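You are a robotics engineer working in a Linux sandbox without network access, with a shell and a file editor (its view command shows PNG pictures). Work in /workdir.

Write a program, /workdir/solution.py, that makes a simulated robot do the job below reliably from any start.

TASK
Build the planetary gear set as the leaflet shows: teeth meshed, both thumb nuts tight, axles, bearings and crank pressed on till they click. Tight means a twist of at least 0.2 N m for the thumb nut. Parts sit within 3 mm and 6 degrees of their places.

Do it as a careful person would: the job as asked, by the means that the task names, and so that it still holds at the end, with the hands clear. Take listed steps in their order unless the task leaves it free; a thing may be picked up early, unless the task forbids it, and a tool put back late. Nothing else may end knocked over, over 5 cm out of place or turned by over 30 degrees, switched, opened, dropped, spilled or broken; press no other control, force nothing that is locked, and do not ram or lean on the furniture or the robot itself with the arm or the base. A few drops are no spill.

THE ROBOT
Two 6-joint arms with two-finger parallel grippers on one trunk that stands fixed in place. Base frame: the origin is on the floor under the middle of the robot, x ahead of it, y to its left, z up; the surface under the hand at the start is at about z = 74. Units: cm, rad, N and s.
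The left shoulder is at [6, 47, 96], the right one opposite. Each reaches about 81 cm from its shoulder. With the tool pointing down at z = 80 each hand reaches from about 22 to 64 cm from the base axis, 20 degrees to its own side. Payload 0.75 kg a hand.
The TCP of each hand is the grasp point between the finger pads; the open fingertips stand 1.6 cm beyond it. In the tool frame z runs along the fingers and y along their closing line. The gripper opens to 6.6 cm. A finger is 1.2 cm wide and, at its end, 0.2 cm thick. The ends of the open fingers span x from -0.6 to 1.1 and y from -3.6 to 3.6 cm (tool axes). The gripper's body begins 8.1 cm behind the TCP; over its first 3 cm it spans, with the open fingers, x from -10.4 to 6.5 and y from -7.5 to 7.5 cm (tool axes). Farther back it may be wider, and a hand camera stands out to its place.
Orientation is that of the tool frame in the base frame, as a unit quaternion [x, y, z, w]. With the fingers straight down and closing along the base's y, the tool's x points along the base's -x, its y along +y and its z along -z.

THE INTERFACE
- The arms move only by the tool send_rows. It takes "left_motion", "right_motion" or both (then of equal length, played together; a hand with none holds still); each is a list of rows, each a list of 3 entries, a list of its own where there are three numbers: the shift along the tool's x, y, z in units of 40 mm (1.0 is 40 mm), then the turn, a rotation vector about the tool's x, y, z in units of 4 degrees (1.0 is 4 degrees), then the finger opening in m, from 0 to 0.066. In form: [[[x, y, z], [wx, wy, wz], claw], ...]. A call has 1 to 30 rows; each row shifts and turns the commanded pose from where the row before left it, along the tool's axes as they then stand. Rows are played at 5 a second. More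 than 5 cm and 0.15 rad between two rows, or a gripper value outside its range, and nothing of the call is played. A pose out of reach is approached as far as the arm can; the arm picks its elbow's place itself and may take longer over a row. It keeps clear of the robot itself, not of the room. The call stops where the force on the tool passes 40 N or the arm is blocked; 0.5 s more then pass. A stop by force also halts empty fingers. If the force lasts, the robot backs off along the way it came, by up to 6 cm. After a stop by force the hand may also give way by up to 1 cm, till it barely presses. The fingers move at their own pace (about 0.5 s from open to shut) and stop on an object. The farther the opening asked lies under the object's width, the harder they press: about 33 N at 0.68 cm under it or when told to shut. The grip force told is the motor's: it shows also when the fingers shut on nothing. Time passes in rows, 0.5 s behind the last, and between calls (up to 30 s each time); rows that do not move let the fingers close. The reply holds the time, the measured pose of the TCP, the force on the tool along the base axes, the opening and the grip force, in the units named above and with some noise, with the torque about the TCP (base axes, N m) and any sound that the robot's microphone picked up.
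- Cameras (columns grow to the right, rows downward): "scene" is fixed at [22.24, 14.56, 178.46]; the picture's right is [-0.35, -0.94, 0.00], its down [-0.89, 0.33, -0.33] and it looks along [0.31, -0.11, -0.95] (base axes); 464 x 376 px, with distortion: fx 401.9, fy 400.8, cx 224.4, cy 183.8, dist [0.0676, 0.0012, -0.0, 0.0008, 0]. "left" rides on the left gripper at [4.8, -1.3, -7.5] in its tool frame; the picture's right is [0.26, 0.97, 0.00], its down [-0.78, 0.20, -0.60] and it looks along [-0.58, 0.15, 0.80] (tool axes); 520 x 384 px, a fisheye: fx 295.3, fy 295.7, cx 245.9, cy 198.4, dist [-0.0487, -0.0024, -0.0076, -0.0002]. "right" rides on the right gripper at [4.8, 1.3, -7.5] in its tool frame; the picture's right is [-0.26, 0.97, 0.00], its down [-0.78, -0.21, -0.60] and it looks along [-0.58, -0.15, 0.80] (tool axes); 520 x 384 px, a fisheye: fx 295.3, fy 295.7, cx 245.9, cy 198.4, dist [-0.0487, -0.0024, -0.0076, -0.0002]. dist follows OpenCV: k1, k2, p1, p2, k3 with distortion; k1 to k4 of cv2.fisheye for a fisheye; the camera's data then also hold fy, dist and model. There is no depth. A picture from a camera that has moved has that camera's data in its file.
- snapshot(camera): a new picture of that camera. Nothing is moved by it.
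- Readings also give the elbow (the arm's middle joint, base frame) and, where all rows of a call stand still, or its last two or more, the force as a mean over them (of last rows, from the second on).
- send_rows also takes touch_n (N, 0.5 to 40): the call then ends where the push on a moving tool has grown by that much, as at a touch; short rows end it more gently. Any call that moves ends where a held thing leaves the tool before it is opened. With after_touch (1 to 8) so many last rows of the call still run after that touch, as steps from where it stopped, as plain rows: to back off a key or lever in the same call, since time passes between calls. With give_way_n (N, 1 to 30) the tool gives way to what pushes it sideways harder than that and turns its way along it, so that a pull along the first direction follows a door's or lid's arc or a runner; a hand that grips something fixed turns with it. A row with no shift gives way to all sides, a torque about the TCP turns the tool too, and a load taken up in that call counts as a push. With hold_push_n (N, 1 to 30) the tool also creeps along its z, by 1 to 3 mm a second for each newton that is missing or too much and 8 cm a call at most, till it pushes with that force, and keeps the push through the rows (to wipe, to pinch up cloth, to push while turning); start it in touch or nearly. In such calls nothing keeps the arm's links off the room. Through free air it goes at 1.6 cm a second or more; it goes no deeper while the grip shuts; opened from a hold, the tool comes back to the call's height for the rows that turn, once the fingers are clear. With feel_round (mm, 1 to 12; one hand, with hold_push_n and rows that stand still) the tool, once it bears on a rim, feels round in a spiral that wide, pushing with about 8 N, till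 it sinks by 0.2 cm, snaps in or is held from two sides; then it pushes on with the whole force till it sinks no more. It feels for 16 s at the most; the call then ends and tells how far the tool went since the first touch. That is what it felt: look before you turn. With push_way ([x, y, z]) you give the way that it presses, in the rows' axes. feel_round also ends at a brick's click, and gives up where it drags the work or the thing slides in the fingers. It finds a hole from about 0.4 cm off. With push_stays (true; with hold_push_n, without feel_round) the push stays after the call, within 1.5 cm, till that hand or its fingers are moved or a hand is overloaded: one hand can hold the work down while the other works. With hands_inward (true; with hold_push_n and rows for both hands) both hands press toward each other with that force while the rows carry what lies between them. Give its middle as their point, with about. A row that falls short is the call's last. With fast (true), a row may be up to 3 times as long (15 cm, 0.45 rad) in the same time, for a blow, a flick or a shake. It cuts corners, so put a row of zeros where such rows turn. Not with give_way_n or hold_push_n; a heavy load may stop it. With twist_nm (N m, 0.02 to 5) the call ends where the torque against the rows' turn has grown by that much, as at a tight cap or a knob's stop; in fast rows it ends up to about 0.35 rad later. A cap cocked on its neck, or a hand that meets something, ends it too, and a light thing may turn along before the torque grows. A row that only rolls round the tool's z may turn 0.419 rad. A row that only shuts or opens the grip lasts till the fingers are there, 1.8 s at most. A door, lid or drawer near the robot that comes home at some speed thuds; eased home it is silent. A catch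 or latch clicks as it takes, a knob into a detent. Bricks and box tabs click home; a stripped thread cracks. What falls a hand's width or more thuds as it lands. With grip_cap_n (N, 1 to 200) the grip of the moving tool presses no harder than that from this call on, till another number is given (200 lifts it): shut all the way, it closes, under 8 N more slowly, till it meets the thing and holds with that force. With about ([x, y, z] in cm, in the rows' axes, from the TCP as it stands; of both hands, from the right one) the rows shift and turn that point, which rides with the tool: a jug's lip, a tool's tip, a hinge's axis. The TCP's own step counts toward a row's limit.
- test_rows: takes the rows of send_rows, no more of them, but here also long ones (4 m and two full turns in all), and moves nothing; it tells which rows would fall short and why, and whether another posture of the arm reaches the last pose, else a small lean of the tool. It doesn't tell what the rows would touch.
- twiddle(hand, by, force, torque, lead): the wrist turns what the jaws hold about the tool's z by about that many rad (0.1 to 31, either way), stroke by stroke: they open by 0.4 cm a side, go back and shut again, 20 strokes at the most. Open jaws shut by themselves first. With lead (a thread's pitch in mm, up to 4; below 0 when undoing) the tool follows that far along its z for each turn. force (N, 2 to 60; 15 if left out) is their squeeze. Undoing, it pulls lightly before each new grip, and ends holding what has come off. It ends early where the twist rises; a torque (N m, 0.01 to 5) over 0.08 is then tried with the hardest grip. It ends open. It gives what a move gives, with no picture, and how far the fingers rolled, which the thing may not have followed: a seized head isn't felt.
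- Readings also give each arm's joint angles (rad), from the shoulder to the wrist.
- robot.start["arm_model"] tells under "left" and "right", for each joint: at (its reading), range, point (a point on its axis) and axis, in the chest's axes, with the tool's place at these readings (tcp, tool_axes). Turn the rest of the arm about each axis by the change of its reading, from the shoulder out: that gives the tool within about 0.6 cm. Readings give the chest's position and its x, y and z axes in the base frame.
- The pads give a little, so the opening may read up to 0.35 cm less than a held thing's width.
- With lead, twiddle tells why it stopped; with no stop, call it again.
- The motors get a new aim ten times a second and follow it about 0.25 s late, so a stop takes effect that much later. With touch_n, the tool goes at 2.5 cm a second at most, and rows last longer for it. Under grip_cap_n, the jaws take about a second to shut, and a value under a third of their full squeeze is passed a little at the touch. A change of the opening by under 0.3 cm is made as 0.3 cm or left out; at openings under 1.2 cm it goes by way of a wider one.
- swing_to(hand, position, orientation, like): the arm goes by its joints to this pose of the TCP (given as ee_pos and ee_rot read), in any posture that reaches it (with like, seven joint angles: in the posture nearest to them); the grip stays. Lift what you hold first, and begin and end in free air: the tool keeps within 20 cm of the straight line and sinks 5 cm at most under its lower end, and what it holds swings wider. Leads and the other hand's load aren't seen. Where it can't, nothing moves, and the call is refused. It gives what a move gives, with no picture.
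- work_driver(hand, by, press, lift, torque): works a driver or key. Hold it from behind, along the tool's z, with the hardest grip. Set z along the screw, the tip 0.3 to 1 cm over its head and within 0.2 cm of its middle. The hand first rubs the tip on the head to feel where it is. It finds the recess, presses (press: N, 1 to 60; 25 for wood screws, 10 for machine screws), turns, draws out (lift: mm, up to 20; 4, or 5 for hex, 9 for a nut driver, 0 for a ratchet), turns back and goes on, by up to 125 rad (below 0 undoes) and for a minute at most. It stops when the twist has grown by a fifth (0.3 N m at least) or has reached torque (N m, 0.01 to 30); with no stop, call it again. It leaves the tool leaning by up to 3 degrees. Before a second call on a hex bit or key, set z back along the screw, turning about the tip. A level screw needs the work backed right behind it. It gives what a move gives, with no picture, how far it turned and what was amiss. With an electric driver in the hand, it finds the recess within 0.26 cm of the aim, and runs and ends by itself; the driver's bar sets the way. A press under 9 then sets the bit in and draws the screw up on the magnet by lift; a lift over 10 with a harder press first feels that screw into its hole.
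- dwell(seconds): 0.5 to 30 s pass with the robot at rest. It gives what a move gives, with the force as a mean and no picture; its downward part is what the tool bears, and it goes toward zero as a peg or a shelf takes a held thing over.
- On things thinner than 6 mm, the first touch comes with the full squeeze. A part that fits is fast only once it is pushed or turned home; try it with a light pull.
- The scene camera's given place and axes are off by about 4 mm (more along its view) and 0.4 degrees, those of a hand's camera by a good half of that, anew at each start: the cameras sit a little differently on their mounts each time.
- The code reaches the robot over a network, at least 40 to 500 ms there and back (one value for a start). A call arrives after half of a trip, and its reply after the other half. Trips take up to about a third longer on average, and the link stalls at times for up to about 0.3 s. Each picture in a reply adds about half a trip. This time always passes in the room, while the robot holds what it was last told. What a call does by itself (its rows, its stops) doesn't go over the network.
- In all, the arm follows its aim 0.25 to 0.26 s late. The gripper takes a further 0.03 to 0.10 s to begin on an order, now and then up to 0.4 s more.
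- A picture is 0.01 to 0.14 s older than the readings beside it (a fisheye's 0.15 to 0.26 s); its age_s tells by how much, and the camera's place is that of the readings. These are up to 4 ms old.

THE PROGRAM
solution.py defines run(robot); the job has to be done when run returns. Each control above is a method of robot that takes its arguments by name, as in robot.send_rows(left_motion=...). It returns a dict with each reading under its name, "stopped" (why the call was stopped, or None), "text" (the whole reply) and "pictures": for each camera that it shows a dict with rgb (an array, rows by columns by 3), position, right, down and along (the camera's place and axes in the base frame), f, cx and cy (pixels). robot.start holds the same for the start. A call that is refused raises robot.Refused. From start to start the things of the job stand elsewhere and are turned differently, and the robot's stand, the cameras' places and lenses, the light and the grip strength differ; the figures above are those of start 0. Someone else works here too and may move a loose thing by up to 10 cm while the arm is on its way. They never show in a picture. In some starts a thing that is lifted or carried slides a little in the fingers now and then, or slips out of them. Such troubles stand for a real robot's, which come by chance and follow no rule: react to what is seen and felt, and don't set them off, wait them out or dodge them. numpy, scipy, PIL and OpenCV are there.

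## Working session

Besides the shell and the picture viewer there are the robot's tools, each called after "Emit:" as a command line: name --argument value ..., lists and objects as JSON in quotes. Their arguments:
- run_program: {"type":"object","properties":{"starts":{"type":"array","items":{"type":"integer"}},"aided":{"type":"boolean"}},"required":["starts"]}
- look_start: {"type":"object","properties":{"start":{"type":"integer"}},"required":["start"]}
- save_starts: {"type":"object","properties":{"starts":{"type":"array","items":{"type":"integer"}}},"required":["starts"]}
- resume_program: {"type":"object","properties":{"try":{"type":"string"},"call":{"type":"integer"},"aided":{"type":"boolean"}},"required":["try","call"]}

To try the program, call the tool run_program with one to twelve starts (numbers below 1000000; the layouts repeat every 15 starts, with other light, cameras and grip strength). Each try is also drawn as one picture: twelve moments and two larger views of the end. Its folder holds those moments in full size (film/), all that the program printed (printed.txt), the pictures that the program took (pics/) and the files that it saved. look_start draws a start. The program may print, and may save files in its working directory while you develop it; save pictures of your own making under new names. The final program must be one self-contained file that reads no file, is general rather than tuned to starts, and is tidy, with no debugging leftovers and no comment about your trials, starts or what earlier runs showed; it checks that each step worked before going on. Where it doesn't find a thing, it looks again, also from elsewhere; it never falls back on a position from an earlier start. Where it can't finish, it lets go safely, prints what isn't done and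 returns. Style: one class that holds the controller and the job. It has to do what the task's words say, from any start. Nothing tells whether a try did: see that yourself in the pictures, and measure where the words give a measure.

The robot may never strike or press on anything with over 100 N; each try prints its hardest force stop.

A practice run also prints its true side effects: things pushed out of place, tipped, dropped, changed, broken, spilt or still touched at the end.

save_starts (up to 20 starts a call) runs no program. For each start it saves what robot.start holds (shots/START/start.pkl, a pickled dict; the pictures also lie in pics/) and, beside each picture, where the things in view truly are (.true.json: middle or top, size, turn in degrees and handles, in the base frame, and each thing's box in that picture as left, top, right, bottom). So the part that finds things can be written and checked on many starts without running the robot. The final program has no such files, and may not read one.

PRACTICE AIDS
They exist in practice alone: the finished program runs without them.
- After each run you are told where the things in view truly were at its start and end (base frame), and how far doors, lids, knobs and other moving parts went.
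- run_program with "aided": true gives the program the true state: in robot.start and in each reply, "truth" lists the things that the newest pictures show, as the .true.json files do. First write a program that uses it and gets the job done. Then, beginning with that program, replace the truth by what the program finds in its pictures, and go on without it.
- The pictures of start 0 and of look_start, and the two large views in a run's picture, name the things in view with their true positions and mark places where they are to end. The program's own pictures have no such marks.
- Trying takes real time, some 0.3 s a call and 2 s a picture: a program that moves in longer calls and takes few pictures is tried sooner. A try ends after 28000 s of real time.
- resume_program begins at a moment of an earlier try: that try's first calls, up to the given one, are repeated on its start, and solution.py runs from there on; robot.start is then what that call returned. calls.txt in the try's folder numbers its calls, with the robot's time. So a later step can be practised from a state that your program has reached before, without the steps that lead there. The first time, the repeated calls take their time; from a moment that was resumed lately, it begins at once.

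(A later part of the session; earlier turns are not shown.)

Emit:
run_program --starts '[105,106,107,108,109,110,111,112,113,114,115,116]'

```text
start 105: the program ran to its end; ended at 2194 s after 1492 calls; force stops 2, the hardest at 42 N; side effects: none; picture: runs/045_start105/film.png
truly, at the start (base frame, cm): gear set base middle [58.7, -8.9, 77.9], turned -60.0 degrees; planet gear middle [44.9, 14.8, 75.3], turned -82.0 degrees; planet gear middle [43.2, 23.9, 75.3], turned -72.0 degrees; planet gear middle [60.1, 24.6, 75.3], turned -102.0 degrees; planet gear middle [54.9, 37.5, 75.3], turned -48.0 degrees; ring gear middle [56.4, 13.2, 74.7], turned -96.0 degrees; sun gear middle [64.1, -28.7, 78.5], turned -84.0 degrees; bridge bar middle [67.9, 15.6, 74.5], turned -85.0 degrees; spacer sleeve middle [54.2, -23.7, 75.7], turned -95.0 degrees; spacer sleeve middle [57.1, -32.4, 75.7], turned -118.0 degrees; shaft collar middle [52.6, -39.9, 74.5], turned -119.0 degrees; planet axle middle [68.5, -26.7, 76.3], turned -84.0 degrees; planet axle middle [68.9, -30.9, 76.3], turned -84.0 degrees; planet axle middle [69.3, -35.1, 76.3], turned -84.0 degrees; planet axle middle [69.8, -39.2, 76.3], turned -84.0 degrees; ball bearing middle [64.7, -34.6, 76.5], turned -84.0 degrees
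truly, at the end (base frame, cm): gear set base middle [47.1, -21.1, 77.9], turned -93.0 degrees; planet gear middle [46.9, -24.7, 77.2], turned -79.0 degrees; planet gear middle [47.2, -17.5, 77.2], turned -76.0 degrees; planet gear middle [50.7, -21.3, 77.2], turned -136.0 degrees; planet gear middle [43.5, -20.9, 77.2], turned -106.0 degrees; ring gear middle [47.0, -21.0, 76.5], turned -67.0 degrees; sun gear middle [47.1, -21.1, 79.0], turned -107.0 degrees; bridge bar middle [47.1, -21.1, 79.7], turned 87.0 degrees; spacer sleeve middle [46.7, -29.0, 77.5], turned -85.0 degrees; spacer sleeve middle [47.4, -13.1, 77.5], turned -92.0 degrees; planet axle middle [43.5, -20.9, 76.7], turned -33.0 degrees; planet axle middle [50.7, -21.2, 76.7], turned -71.0 degrees; ball bearing middle [47.1, -21.1, 80.0], turned -59.0 degrees; thumb nut middle [47.4, -13.1, 80.9], turned -94.0 degrees; thumb nut middle [46.7, -29.1, 80.9], turned -106.0 degrees; crank wheel middle [47.1, -21.1, 82.7], turned -84.0 degrees
Trying again: the bearing isn't home.
Trying again: the bearing isn't home.
Trying again: the planet isn't where it was.
DONE 1492 2653

start 106: the program ran to its end; ended at 2234 s after 1285 calls; force stops 1, the hardest at 40 N; side effects: none; picture: runs/045_start106/film.png
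truly, at the start (base frame, cm): gear set base middle [61.7, -6.9, 77.9], turned -81.0 degrees; planet gear middle [45.5, 25.7, 75.3], turned -106.0 degrees; planet gear middle [50.9, 34.3, 75.3], turned -84.0 degrees; planet gear middle [57.3, 25.4, 75.3], turned -86.0 degrees; planet gear middle [66.2, 37.0, 75.3], turned -80.0 degrees; ring gear middle [53.0, 14.3, 74.7], turned -93.0 degrees; sun gear middle [62.2, -31.6, 78.5], turned -72.0 degrees; bridge bar middle [67.3, 16.5, 74.5], turned -71.0 degrees; spacer sleeve middle [50.7, -19.6, 75.7], turned -90.0 degrees; spacer sleeve middle [58.2, -22.9, 75.7], turned -61.0 degrees; shaft collar middle [55.1, -34.2, 74.5], turned -66.0 degrees; planet axle middle [66.1, -28.8, 76.3], turned -72.0 degrees; planet axle middle [68.7, -36.7, 76.3], turned -72.0 degrees; planet axle middle [70.0, -40.7, 76.3], turned -72.0 degrees; ball bearing middle [64.1, -37.3, 76.5], turned -72.0 degrees; thumb nut middle [44.5, -18.9, 74.7], turned -112.0 degrees
truly, at the end (base frame, cm): gear set base middle [45.8, -19.7, 77.9], turned -89.0 degrees; planet gear middle [45.8, -23.3, 77.2], turned -100.0 degrees; planet gear middle [49.4, -19.7, 77.2], turned -130.0 degrees; planet gear middle [45.8, -16.1, 77.2], turned -129.0 degrees; planet gear middle [42.2, -19.7, 77.2], turned -129.0 degrees; ring gear middle [45.8, -19.6, 76.5], turned -63.0 degrees; sun gear middle [45.8, -19.7, 79.0], turned -83.0 degrees; bridge bar middle [45.8, -19.7, 79.7], turned 91.0 degrees; spacer sleeve middle [45.9, -27.7, 77.5], turned -93.0 degrees; spacer sleeve middle [45.7, -11.7, 77.5], turned -38.0 degrees; planet axle middle [49.4, -19.7, 76.7], turned -68.0 degrees; planet axle middle [42.2, -19.7, 76.7], turned -81.0 degrees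; thumb nut middle [45.9, -27.7, 80.9], turned 94.0 degrees; ball bearing middle [45.8, -19.7, 80.0], turned -37.0 degrees; thumb nut middle [45.7, -11.7, 80.9], turned -165.0 degrees; crank wheel middle [45.8, -19.7, 82.7], turned -70.0 degrees
Trying again: the ring isn't home.
Trying again: the plate isn't where it was.
DONE 1285 2569

start 107: the program ran to its end; ended at 1660 s after 1154 calls; force stops 0; side effects: none; picture: runs/045_start107/film.png
truly, at the start (base frame, cm): gear set base middle [50.0, -13.8, 77.9], turned -110.0 degrees; planet gear middle [37.4, 21.2, 75.3], turned -95.0 degrees; planet gear middle [45.0, 30.6, 75.3], turned -100.0 degrees; planet gear middle [47.0, 20.1, 75.3], turned -78.0 degrees; planet gear middle [52.9, 29.1, 75.3], turned -85.0 degrees; ring gear middle [49.7, 7.8, 74.7], turned -100.0 degrees; sun gear middle [61.5, -37.0, 78.5], turned -102.0 degrees; bridge bar middle [64.1, 15.4, 74.5], turned -81.0 degrees; spacer sleeve middle [63.4, -18.9, 75.7], turned -90.0 degrees; spacer sleeve middle [52.9, -38.1, 75.7], turned -95.0 degrees; shaft collar middle [46.3, -31.9, 74.5], turned -112.0 degrees; planet axle middle [66.3, -36.5, 76.3], turned -102.0 degrees; planet axle middle [65.4, -40.6, 76.3], turned -102.0 degrees; planet axle middle [64.6, -44.7, 76.3], turned -102.0 degrees; planet axle middle [63.8, -48.8, 76.3], turned -102.0 degrees; ball bearing middle [60.3, -42.9, 76.5], turned -102.0 degrees
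truly, at the end (base frame, cm): gear set base middle [46.1, -18.2, 77.9], turned -99.0 degrees; planet gear middle [45.5, -21.7, 77.2], turned -149.0 degrees; planet gear middle [49.7, -18.7, 77.2], turned -147.0 degrees; planet gear middle [46.6, -14.6, 77.2], turned -118.0 degrees; planet gear middle [42.5, -17.6, 77.2], turned -150.0 degrees; ring gear middle [46.1, -18.1, 76.5], turned -165.0 degrees; sun gear middle [46.1, -18.2, 79.0], turned -78.0 degrees; bridge bar middle [46.1, -18.2, 79.7], turned 81.0 degrees; spacer sleeve middle [47.3, -10.3, 77.5], turned -87.0 degrees; spacer sleeve middle [44.9, -26.1, 77.5], turned -78.0 degrees; planet axle middle [42.5, -17.6, 76.7], turned -69.0 degrees; planet axle middle [49.6, -18.8, 76.7], turned -95.0 degrees; ball bearing middle [46.1, -18.2, 80.0], turned -68.0 degrees; thumb nut middle [47.3, -10.3, 80.9], turned -133.0 degrees; thumb nut middle [44.8, -26.1, 80.9], turned -99.0 degrees; crank wheel middle [46.1, -18.2, 82.7], turned -54.0 degrees
Trying again: a place of the bridge is out of reach.
DONE 1154 2160

start 108: the program ran to its end; ended at 2222 s after 1538 calls; force stops 0; side effects: none; picture: runs/045_start108/film.png
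truly, at the start (base frame, cm): gear set base middle [61.7, -6.6, 77.9], turned -82.0 degrees; planet gear middle [47.1, 25.0, 75.3], turned -87.0 degrees; planet gear middle [48.4, 37.0, 75.3], turned -115.0 degrees; planet gear middle [57.6, 26.9, 75.3], turned -86.0 degrees; planet gear middle [57.0, 38.3, 75.3], turned -91.0 degrees; ring gear middle [50.8, 13.2, 74.7], turned -95.0 degrees; sun gear middle [64.1, -25.6, 78.5], turned -98.0 degrees; bridge bar middle [68.0, 20.9, 74.5], turned -92.0 degrees; spacer sleeve middle [57.1, -25.2, 75.7], turned -107.0 degrees; spacer sleeve middle [47.3, -23.2, 75.7], turned -69.0 degrees; shaft collar middle [42.8, -31.8, 74.5], turned -94.0 degrees; planet axle middle [68.9, -24.8, 76.3], turned -98.0 degrees; planet axle middle [68.3, -28.9, 76.3], turned -98.0 degrees; planet axle middle [67.2, -37.2, 76.3], turned -98.0 degrees; ball bearing middle [63.3, -31.6, 76.5], turned -98.0 degrees; thumb nut middle [49.9, -18.2, 74.7], turned -67.0 degrees
truly, at the end (base frame, cm): gear set base middle [46.8, -19.1, 77.9], turned -93.0 degrees; planet gear middle [46.6, -22.7, 77.2], turned -93.0 degrees; planet gear middle [50.4, -19.3, 77.2], turned -154.0 degrees; planet gear middle [47.0, -15.5, 77.2], turned -123.0 degrees; planet gear middle [43.2, -18.9, 77.2], turned -122.0 degrees; ring gear middle [46.8, -19.1, 76.5], turned -84.0 degrees; sun gear middle [46.8, -19.1, 79.0], turned -127.0 degrees; bridge bar middle [46.9, -19.1, 79.7], turned 87.0 degrees; spacer sleeve middle [47.2, -11.2, 77.5], turned -89.0 degrees; spacer sleeve middle [46.5, -27.1, 77.5], turned -67.0 degrees; planet axle middle [43.2, -19.0, 76.7], turned -105.0 degrees; planet axle middle [50.4, -19.3, 76.7], turned -136.0 degrees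; thumb nut middle [47.2, -11.1, 80.9], turned -71.0 degrees; thumb nut middle [46.5, -27.1, 80.9], turned 44.0 degrees; crank wheel middle [46.8, -19.1, 82.7], turned -64.0 degrees; crank grip middle [47.6, -20.7, 84.5], turned -28.0 degrees
Trying again: the axle doesn't go onto its seat.
Trying again: the bridge slipped out of the fingers.
DONE 1538 2631

start 109: the program ran to its end; ended at 1253 s after 655 calls; force stops 1, the hardest at 43 N; side effects: none; picture: runs/045_start109/film.png
truly, at the start (base frame, cm): gear set base middle [62.6, -7.3, 77.9], turned -72.0 degrees; planet gear middle [46.7, 24.9, 75.3], turned -102.0 degrees; planet gear middle [46.6, 35.0, 75.3], turned -56.0 degrees; planet gear middle [57.9, 24.9, 75.3], turned -68.0 degrees; planet gear middle [57.8, 33.1, 75.3], turned -70.0 degrees; ring gear middle [51.6, 13.7, 74.7], turned -94.0 degrees; sun gear middle [62.0, -30.4, 78.5], turned -65.0 degrees; bridge bar middle [67.8, 17.8, 74.5], turned -101.0 degrees; spacer sleeve middle [51.8, -25.3, 75.7], turned -102.0 degrees; spacer sleeve middle [54.5, -33.5, 75.7], turned -120.0 degrees; shaft collar middle [44.5, -32.4, 74.5], turned -103.0 degrees; planet axle middle [65.6, -27.1, 76.3], turned -65.0 degrees; planet axle middle [67.3, -30.9, 76.3], turned -65.0 degrees; planet axle middle [69.1, -34.7, 76.3], turned -65.0 degrees; planet axle middle [70.9, -38.6, 76.3], turned -65.0 degrees; ball bearing middle [64.6, -35.9, 76.5], turned -65.0 degrees
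truly, at the end (base frame, cm): gear set base middle [51.8, -17.7, 77.9], turned -58.0 degrees; planet gear middle [46.7, 24.9, 75.3], turned -102.0 degrees; planet gear middle [46.6, 35.0, 75.3], turned -56.0 degrees; planet gear middle [57.9, 24.9, 75.3], turned -68.0 degrees; planet gear middle [57.8, 33.1, 75.3], turned -70.0 degrees; ring gear middle [51.6, 13.7, 74.7], turned -94.0 degrees; sun gear middle [61.4, -30.5, 78.5], turned -66.0 degrees; bridge bar middle [67.8, 17.8, 74.5], turned -101.0 degrees; spacer sleeve middle [57.0, -39.3, 75.7], turned -113.0 degrees; spacer sleeve middle [54.5, -33.5, 75.7], turned -120.0 degrees; shaft collar middle [44.5, -32.4, 74.5], turned -103.0 degrees; planet axle middle [53.7, -20.7, 76.7], turned -92.0 degrees; planet axle middle [49.9, -14.6, 76.7], turned 6.0 degrees; planet axle middle [54.8, -15.8, 76.7], turned -48.0 degrees; planet axle middle [50.6, -18.4, 76.4], turned -61.0 degrees; ball bearing middle [51.8, -17.7, 75.6], turned -45.0 degrees
Trying again: the axle isn't home.
FAILED 4 RuntimeError('the axle is nowhere to be seen') 653 973

start 110: the program ran to its end; ended at 1995 s after 1409 calls; force stops 0; side effects: none; picture: runs/045_start110/film.png
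truly, at the start (base frame, cm): gear set base middle [57.0, -7.3, 77.9], turned -87.0 degrees; planet gear middle [48.6, 26.4, 75.3], turned -91.0 degrees; planet gear middle [46.9, 35.1, 75.3], turned -102.0 degrees; planet gear middle [59.2, 24.9, 75.3], turned -96.0 degrees; planet gear middle [60.8, 33.6, 75.3], turned -53.0 degrees; ring gear middle [52.0, 12.2, 74.7], turned -97.0 degrees; sun gear middle [62.8, -34.5, 78.5], turned -75.0 degrees; bridge bar middle [65.1, 15.4, 74.5], turned -88.0 degrees; spacer sleeve middle [45.7, -15.0, 75.7], turned -90.0 degrees; spacer sleeve middle [57.4, -24.8, 75.7], turned -111.0 degrees; shaft collar middle [48.1, -37.0, 74.5], turned -64.0 degrees; planet axle middle [66.9, -31.8, 76.3], turned -75.0 degrees; planet axle middle [68.0, -35.9, 76.3], turned -75.0 degrees; planet axle middle [69.1, -39.9, 76.3], turned -75.0 degrees; planet axle middle [70.2, -44.0, 76.3], turned -75.0 degrees; ball bearing middle [64.4, -40.2, 76.5], turned -75.0 degrees
truly, at the end (base frame, cm): gear set base middle [46.8, -18.9, 77.9], turned -84.0 degrees; planet gear middle [47.2, -22.5, 77.2], turned -105.0 degrees; planet gear middle [50.4, -18.5, 77.2], turned -164.0 degrees; planet gear middle [46.4, -15.3, 77.2], turned -135.0 degrees; planet gear middle [43.2, -19.3, 77.2], turned -105.0 degrees; ring gear middle [46.8, -18.9, 76.5], turned -60.0 degrees; sun gear middle [46.8, -18.9, 79.0], turned -30.0 degrees; bridge bar middle [46.8, -18.9, 79.7], turned 96.0 degrees; spacer sleeve middle [47.6, -26.9, 77.5], turned -99.0 degrees; spacer sleeve middle [46.0, -11.0, 77.5], turned -91.0 degrees; planet axle middle [43.3, -19.3, 76.7], turned 2.0 degrees; thumb nut middle [47.6, -26.9, 80.9], turned 110.0 degrees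; ball bearing middle [46.8, -18.9, 80.0], turned -39.0 degrees; thumb nut middle [46.0, -11.0, 80.9], turned -71.0 degrees; crank wheel middle [46.8, -18.9, 82.7], turned -2.0 degrees; crank grip middle [48.5, -19.0, 84.5], turned -97.0 degrees
Trying again: the ring isn't home.
Trying again: the crank isn't where it was.
DONE 1409 2310

start 111: the program ran to its end; ended at 2007 s after 1377 calls; force stops 0; side effects: none; picture: runs/045_start111/film.png
truly, at the start (base frame, cm): gear set base middle [56.0, -9.3, 77.9], turned -85.0 degrees; planet gear middle [47.0, 26.0, 75.3], turned -57.0 degrees; planet gear middle [46.5, 33.0, 75.3], turned -84.0 degrees; planet gear middle [59.3, 25.6, 75.3], turned -62.0 degrees; planet gear middle [69.6, 31.9, 75.3], turned -88.0 degrees; ring gear middle [51.4, 13.3, 74.7], turned -97.0 degrees; sun gear middle [63.6, -31.4, 78.5], turned -101.0 degrees; bridge bar middle [68.3, 12.9, 74.5], turned -78.0 degrees; spacer sleeve middle [43.2, -19.3, 75.7], turned -68.0 degrees; spacer sleeve middle [48.5, -32.5, 75.7], turned -99.0 degrees; shaft collar middle [51.1, -40.9, 74.5], turned -105.0 degrees; planet axle middle [68.4, -30.8, 76.3], turned -101.0 degrees; planet axle middle [67.6, -35.0, 76.3], turned -101.0 degrees; planet axle middle [66.8, -39.1, 76.3], turned -101.0 degrees; planet axle middle [66.0, -43.2, 76.3], turned -101.0 degrees; ball bearing middle [62.4, -37.3, 76.5], turned -101.0 degrees
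truly, at the end (base frame, cm): gear set base middle [49.5, -14.5, 77.9], turned -67.0 degrees; planet gear middle [50.8, -17.8, 77.2], turned -121.0 degrees; planet gear middle [48.1, -11.1, 77.2], turned -90.0 degrees; planet gear middle [52.8, -13.1, 77.2], turned -121.0 degrees; planet gear middle [46.1, -15.8, 77.2], turned -149.0 degrees; ring gear middle [49.5, -14.5, 76.5], turned -136.0 degrees; sun gear middle [49.5, -14.4, 79.0], turned -78.0 degrees; bridge bar middle [49.5, -14.4, 79.7], turned 112.0 degrees; spacer sleeve middle [46.4, -7.1, 77.5], turned -58.0 degrees; spacer sleeve middle [52.5, -21.8, 77.5], turned -96.0 degrees; planet axle middle [46.1, -15.9, 76.7], turned -40.0 degrees; ball bearing middle [49.5, -14.4, 80.0], turned -78.0 degrees; thumb nut middle [52.5, -21.8, 80.9], turned -165.0 degrees; thumb nut middle [46.4, -7.1, 80.9], turned -86.0 degrees; crank wheel middle [49.5, -14.4, 82.7], turned -84.0 degrees; crank grip middle [49.6, -16.1, 84.5], turned -76.0 degrees
Trying again: the axle doesn't go onto its seat.
DONE 1377 2465

start 112: the program ran to its end; ended at 1879 s after 1242 calls; force stops 0; side effects: none; picture: runs/045_start112/film.png
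truly, at the start (base frame, cm): gear set base middle [59.0, -9.5, 77.9], turned -85.0 degrees; planet gear middle [43.9, 22.9, 75.3], turned -106.0 degrees; planet gear middle [45.0, 36.5, 75.3], turned -71.0 degrees; planet gear middle [52.7, 24.0, 75.3], turned -68.0 degrees; planet gear middle [65.1, 37.3, 75.3], turned -36.0 degrees; ring gear middle [49.5, 10.9, 74.7], turned -92.0 degrees; sun gear middle [66.4, -29.6, 78.5], turned -106.0 degrees; bridge bar middle [65.6, 16.1, 74.5], turned -107.0 degrees; spacer sleeve middle [49.0, -24.3, 75.7], turned -69.0 degrees; spacer sleeve middle [43.9, -23.1, 75.7], turned -56.0 degrees; shaft collar middle [52.1, -34.1, 74.5], turned -113.0 degrees; planet axle middle [71.3, -29.4, 76.3], turned -106.0 degrees; planet axle middle [70.1, -33.5, 76.3], turned -106.0 degrees; planet axle middle [69.0, -37.5, 76.3], turned -106.0 degrees; planet axle middle [67.9, -41.6, 76.3], turned -106.0 degrees; ball bearing middle [64.8, -35.4, 76.5], turned -106.0 degrees
truly, at the end (base frame, cm): gear set base middle [50.9, -15.7, 77.9], turned -70.0 degrees; planet gear middle [52.2, -19.1, 77.2], turned -171.0 degrees; planet gear middle [54.3, -14.5, 77.2], turned -171.0 degrees; planet gear middle [49.7, -12.3, 77.2], turned -109.0 degrees; planet gear middle [47.5, -16.9, 77.2], turned -111.0 degrees; ring gear middle [50.9, -15.8, 76.5], turned -124.0 degrees; sun gear middle [50.9, -15.7, 79.0], turned -92.0 degrees; bridge bar middle [51.0, -15.7, 79.7], turned 111.0 degrees; spacer sleeve middle [48.2, -8.2, 77.5], turned -51.0 degrees; spacer sleeve middle [53.7, -23.2, 77.5], turned -65.0 degrees; planet axle middle [47.6, -17.0, 76.7], turned -37.0 degrees; ball bearing middle [51.0, -15.7, 80.0], turned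 -89.0 degrees; thumb nut middle [48.2, -8.2, 80.9], turned -97.0 degrees; thumb nut middle [53.7, -23.2, 80.9], turned -101.0 degrees; crank wheel middle [50.9, -15.7, 82.7], turned -70.0 degrees; crank grip middle [51.5, -17.3, 84.5], turned -30.0 degrees
DONE 1242 2203

start 113: the program ran to its end; ended at 1991 s after 1386 calls; force stops 0; side effects: none; picture: runs/045_start113/film.png
truly, at the start (base frame, cm): gear set base middle [61.8, -7.3, 77.9], turned -96.0 degrees; planet gear middle [46.9, 25.1, 75.3], turned -89.0 degrees; planet gear middle [44.5, 31.9, 75.3], turned -106.0 degrees; planet gear middle [56.9, 26.7, 75.3], turned -88.0 degrees; planet gear middle [52.4, 35.6, 75.3], turned -54.0 degrees; ring gear middle [51.3, 13.2, 74.7], turned -105.0 degrees; sun gear middle [64.9, -29.4, 78.5], turned -87.0 degrees; bridge bar middle [65.7, 17.5, 74.5], turned -79.0 degrees; spacer sleeve middle [58.5, -25.0, 75.7], turned -65.0 degrees; spacer sleeve middle [52.3, -34.0, 75.7], turned -78.0 degrees; shaft collar middle [58.9, -35.5, 74.5], turned -126.0 degrees; planet axle middle [69.5, -27.6, 76.3], turned -87.0 degrees; planet axle middle [69.7, -31.8, 76.3], turned -87.0 degrees; planet axle middle [69.9, -36.0, 76.3], turned -87.0 degrees; planet axle middle [70.1, -40.2, 76.3], turned -87.0 degrees; ball bearing middle [65.2, -35.3, 76.5], turned -87.0 degrees
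truly, at the end (base frame, cm): gear set base middle [45.7, -20.6, 77.9], turned -97.0 degrees; planet gear middle [45.2, -24.1, 77.2], turned -81.0 degrees; planet gear middle [46.1, -17.0, 77.2], turned -168.0 degrees; planet gear middle [49.2, -21.0, 77.2], turned -140.0 degrees; planet gear middle [42.1, -20.1, 77.2], turned -80.0 degrees; ring gear middle [45.6, -20.5, 76.5], turned -61.0 degrees; sun gear middle [45.7, -20.5, 79.0], turned -113.0 degrees; bridge bar middle [45.7, -20.5, 79.7], turned 83.0 degrees; spacer sleeve middle [44.7, -28.5, 77.5], turned -62.0 degrees; spacer sleeve middle [46.6, -12.6, 77.5], turned -56.0 degrees; shaft collar middle [45.7, -20.6, 80.9], turned -103.0 degrees; planet axle middle [42.1, -20.1, 76.7], turned -95.0 degrees; planet axle middle [49.3, -21.0, 76.7], turned -134.0 degrees; ball bearing middle [45.7, -20.5, 80.0], turned -71.0 degrees; thumb nut middle [44.7, -28.5, 80.9], turned 118.0 degrees; thumb nut middle [46.6, -12.6, 80.9], turned -102.0 degrees
Trying again: the sleeve isn't where it was.
Trying again: the plate isn't where it was.
Trying again: the plate isn't where it was.
Trying again: the plate isn't where it was.
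DONE 1386 2391

start 114: the program ran to its end; ended at 1780 s after 1245 calls; force stops 0; side effects: none; picture: runs/045_start114/film.png
truly, at the start (base frame, cm): gear set base middle [60.4, -7.6, 77.9], turned -70.0 degrees; planet gear middle [44.4, 25.5, 75.3], turned -69.0 degrees; planet gear middle [46.7, 33.3, 75.3], turned -91.0 degrees; planet gear middle [56.0, 26.3, 75.3], turned -81.0 degrees; planet gear middle [63.5, 37.9, 75.3], turned -96.0 degrees; ring gear middle [51.3, 14.1, 74.7], turned -90.0 degrees; sun gear middle [63.5, -32.7, 78.5], turned -73.0 degrees; bridge bar middle [70.5, 18.9, 74.5], turned -105.0 degrees; spacer sleeve middle [54.7, -24.7, 75.7], turned -94.0 degrees; spacer sleeve middle [58.7, -24.3, 75.7], turned -74.0 degrees; shaft collar middle [55.7, -41.6, 74.5], turned -55.0 degrees; planet axle middle [67.5, -30.0, 76.3], turned -73.0 degrees; planet axle middle [68.7, -34.0, 76.3], turned -73.0 degrees; planet axle middle [69.9, -38.0, 76.3], turned -73.0 degrees; planet axle middle [71.1, -42.0, 76.3], turned -73.0 degrees; ball bearing middle [65.3, -38.5, 76.5], turned -73.0 degrees
truly, at the end (base frame, cm): gear set base middle [47.8, -18.7, 77.9], turned -103.0 degrees; planet gear middle [47.1, -22.2, 77.2], turned -60.0 degrees; planet gear middle [51.3, -19.5, 77.2], turned -119.0 degrees; planet gear middle [48.6, -15.1, 77.2], turned -116.0 degrees; planet gear middle [44.3, -17.9, 77.2], turned -147.0 degrees; ring gear middle [47.7, -18.8, 76.5], turned -47.0 degrees; sun gear middle [47.9, -18.6, 79.0], turned -86.0 degrees; bridge bar middle [47.9, -18.7, 79.7], turned 77.0 degrees; spacer sleeve middle [46.1, -26.4, 77.5], turned -95.0 degrees; spacer sleeve middle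 [49.6, -10.8, 77.5], turned -64.0 degrees; shaft collar middle [47.9, -18.7, 80.9], turned -29.0 degrees; planet axle middle [51.4, -19.5, 76.7], turned -25.0 degrees; planet axle middle [44.3, -17.9, 76.7], turned -83.0 degrees; thumb nut middle [46.1, -26.5, 80.9], turned -128.0 degrees; ball bearing middle [47.9, -18.7, 80.0], turned -44.0 degrees; thumb nut middle [49.6, -10.9, 80.9], turned -149.0 degrees
DONE 1245 2144

start 115: the program ran to its end; ended at 2313 s after 1534 calls; force stops 0; side effects: none; picture: runs/045_start115/film.png
truly, at the start (base frame, cm): gear set base middle [54.4, -9.2, 77.9], turned -99.0 degrees; planet gear middle [48.1, 25.4, 75.3], turned -103.0 degrees; planet gear middle [48.4, 33.8, 75.3], turned -99.0 degrees; planet gear middle [58.3, 26.5, 75.3], turned -106.0 degrees; planet gear middle [57.7, 37.6, 75.3], turned -94.0 degrees; ring gear middle [50.1, 13.7, 74.7], turned -87.0 degrees; sun gear middle [62.5, -32.1, 78.5], turned -68.0 degrees; bridge bar middle [69.4, 20.2, 74.5], turned -85.0 degrees; spacer sleeve middle [47.1, -24.8, 75.7], turned -72.0 degrees; spacer sleeve middle [53.5, -33.3, 75.7], turned -71.0 degrees; shaft collar middle [48.9, -29.9, 74.5], turned -72.0 degrees; planet axle middle [66.2, -28.9, 76.3], turned -68.0 degrees; planet axle middle [67.8, -32.8, 76.3], turned -68.0 degrees; planet axle middle [69.4, -36.7, 76.3], turned -68.0 degrees; planet axle middle [71.0, -40.6, 76.3], turned -68.0 degrees; ball bearing middle [64.8, -37.6, 76.5], turned -68.0 degrees
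truly, at the end (base frame, cm): gear set base middle [47.8, -16.9, 77.9], turned -85.0 degrees; planet gear middle [48.0, -20.5, 77.2], turned 177.0 degrees; planet gear middle [51.3, -16.6, 77.2], turned -149.0 degrees; planet gear middle [47.5, -13.3, 77.2], turned -117.0 degrees; planet gear middle [44.2, -17.1, 77.2], turned -152.0 degrees; ring gear middle [47.6, -16.8, 76.5], turned -27.0 degrees; sun gear middle [47.8, -16.9, 79.0], turned -51.0 degrees; bridge bar middle [47.8, -16.9, 79.7], turned 95.0 degrees; spacer sleeve middle [47.1, -9.0, 77.5], turned -67.0 degrees; spacer sleeve middle [48.4, -24.8, 77.5], turned -65.0 degrees; planet axle middle [51.4, -16.6, 76.7], turned -78.0 degrees; planet axle middle [44.2, -17.2, 76.7], turned 49.0 degrees; thumb nut middle [47.1, -8.9, 80.9], turned -104.0 degrees; ball bearing middle [47.8, -16.9, 80.0], turned -40.0 degrees; thumb nut middle [48.4, -24.8, 80.9], turned 135.0 degrees; crank wheel middle [47.8, -16.9, 82.7], turned -100.0 degrees
Trying again: the axle doesn't go onto its seat.
Trying again: the axle isn't where it was.
Trying again: the axle isn't where it was.
Trying again: the crank isn't where it was.
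DONE 1534 2550

start 116: the program ran to its end; ended at 2091 s after 1321 calls; force stops 0; side effects: none; picture: runs/045_start116/film.png
truly, at the start (base frame, cm): gear set base middle [59.9, -7.8, 77.9], turned -81.0 degrees; planet gear middle [48.6, 26.3, 75.3], turned -96.0 degrees; planet gear middle [46.8, 34.3, 75.3], turned -110.0 degrees; planet gear middle [60.8, 22.3, 75.3], turned -79.0 degrees; planet gear middle [60.4, 31.9, 75.3], turned -66.0 degrees; ring gear middle [49.3, 14.0, 74.7], turned -95.0 degrees; sun gear middle [65.0, -25.0, 78.5], turned -103.0 degrees; bridge bar middle [68.6, 15.9, 74.5], turned -92.0 degrees; spacer sleeve middle [42.6, -21.9, 75.7], turned -88.0 degrees; spacer sleeve middle [45.8, -26.2, 75.7], turned -122.0 degrees; shaft collar middle [63.4, -42.7, 74.5], turned -79.0 degrees; planet axle middle [69.8, -24.5, 76.3], turned -103.0 degrees; planet axle middle [68.9, -28.6, 76.3], turned -103.0 degrees; planet axle middle [68.0, -32.7, 76.3], turned -103.0 degrees; planet axle middle [67.0, -36.8, 76.3], turned -103.0 degrees; ball bearing middle [63.7, -30.8, 76.5], turned -103.0 degrees
truly, at the end (base frame, cm): gear set base middle [46.1, -18.4, 77.9], turned -88.0 degrees; planet gear middle [46.2, -22.0, 77.2], turned -104.0 degrees; planet gear middle [49.7, -18.3, 77.2], turned -161.0 degrees; planet gear middle [45.9, -14.8, 77.2], turned -132.0 degrees; planet gear middle [42.5, -18.5, 77.2], turned -104.0 degrees; ring gear middle [46.0, -18.3, 76.5], turned -43.0 degrees; sun gear middle [46.1, -18.4, 79.0], turned -135.0 degrees; bridge bar middle [46.1, -18.4, 79.7], turned 92.0 degrees; spacer sleeve middle [45.8, -10.4, 77.5], turned -72.0 degrees; spacer sleeve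 middle [46.4, -26.4, 77.5], turned -119.0 degrees; planet axle middle [42.5, -18.6, 76.7], turned -100.0 degrees; planet axle middle [49.7, -18.3, 76.7], turned -80.0 degrees; ball bearing middle [46.1, -18.4, 80.0], turned -81.0 degrees; thumb nut middle [45.8, -10.4, 80.9], turned -135.0 degrees; thumb nut middle [46.4, -26.4, 80.9], turned -124.0 degrees; crank wheel middle [46.1, -18.4, 82.7], turned -64.0 degrees
Trying again: the bridge isn't where it was.
Trying again: the plate isn't where it was.
DONE 1321 2373
```

```bash
cd /workdir && ls
```

```text
__pycache__
an1.py
ba.py
brief.sh
build.py
cal0.py
calls.py
crank.py
crop.py
dev.py
devrun.py
dims.py
dims2.py
dropdata.py
drops.py
e1.py
e2.py
e3.py
e4.py
ed.py
final.py
fing.py
fit0.py
gear.py
geo.py
handview.py
heldstat.py
inject.py
j2.py
j3.py
job.py
joints.py
kin.py
knob.py
lint.py
maps.py
mock.py
mock2.py
mont.py
nut.py
off.py
ortho.py
pic.py
pics
plan.py
plotsweep.py
res.sh
runs
shots
slides.py
solution.py
src
src_038
src_041
src_042
src_043
start0
surv.py
t1.py
t10.py
t11.py
t12.py
t13.py
t14.py
t15.py
t16.py
t17.py
t18.py
t2.py
t3.py
t4.py
t5.py
t6.py
t7.py
t8.py
t9.py
up.py
v
vis.py
```

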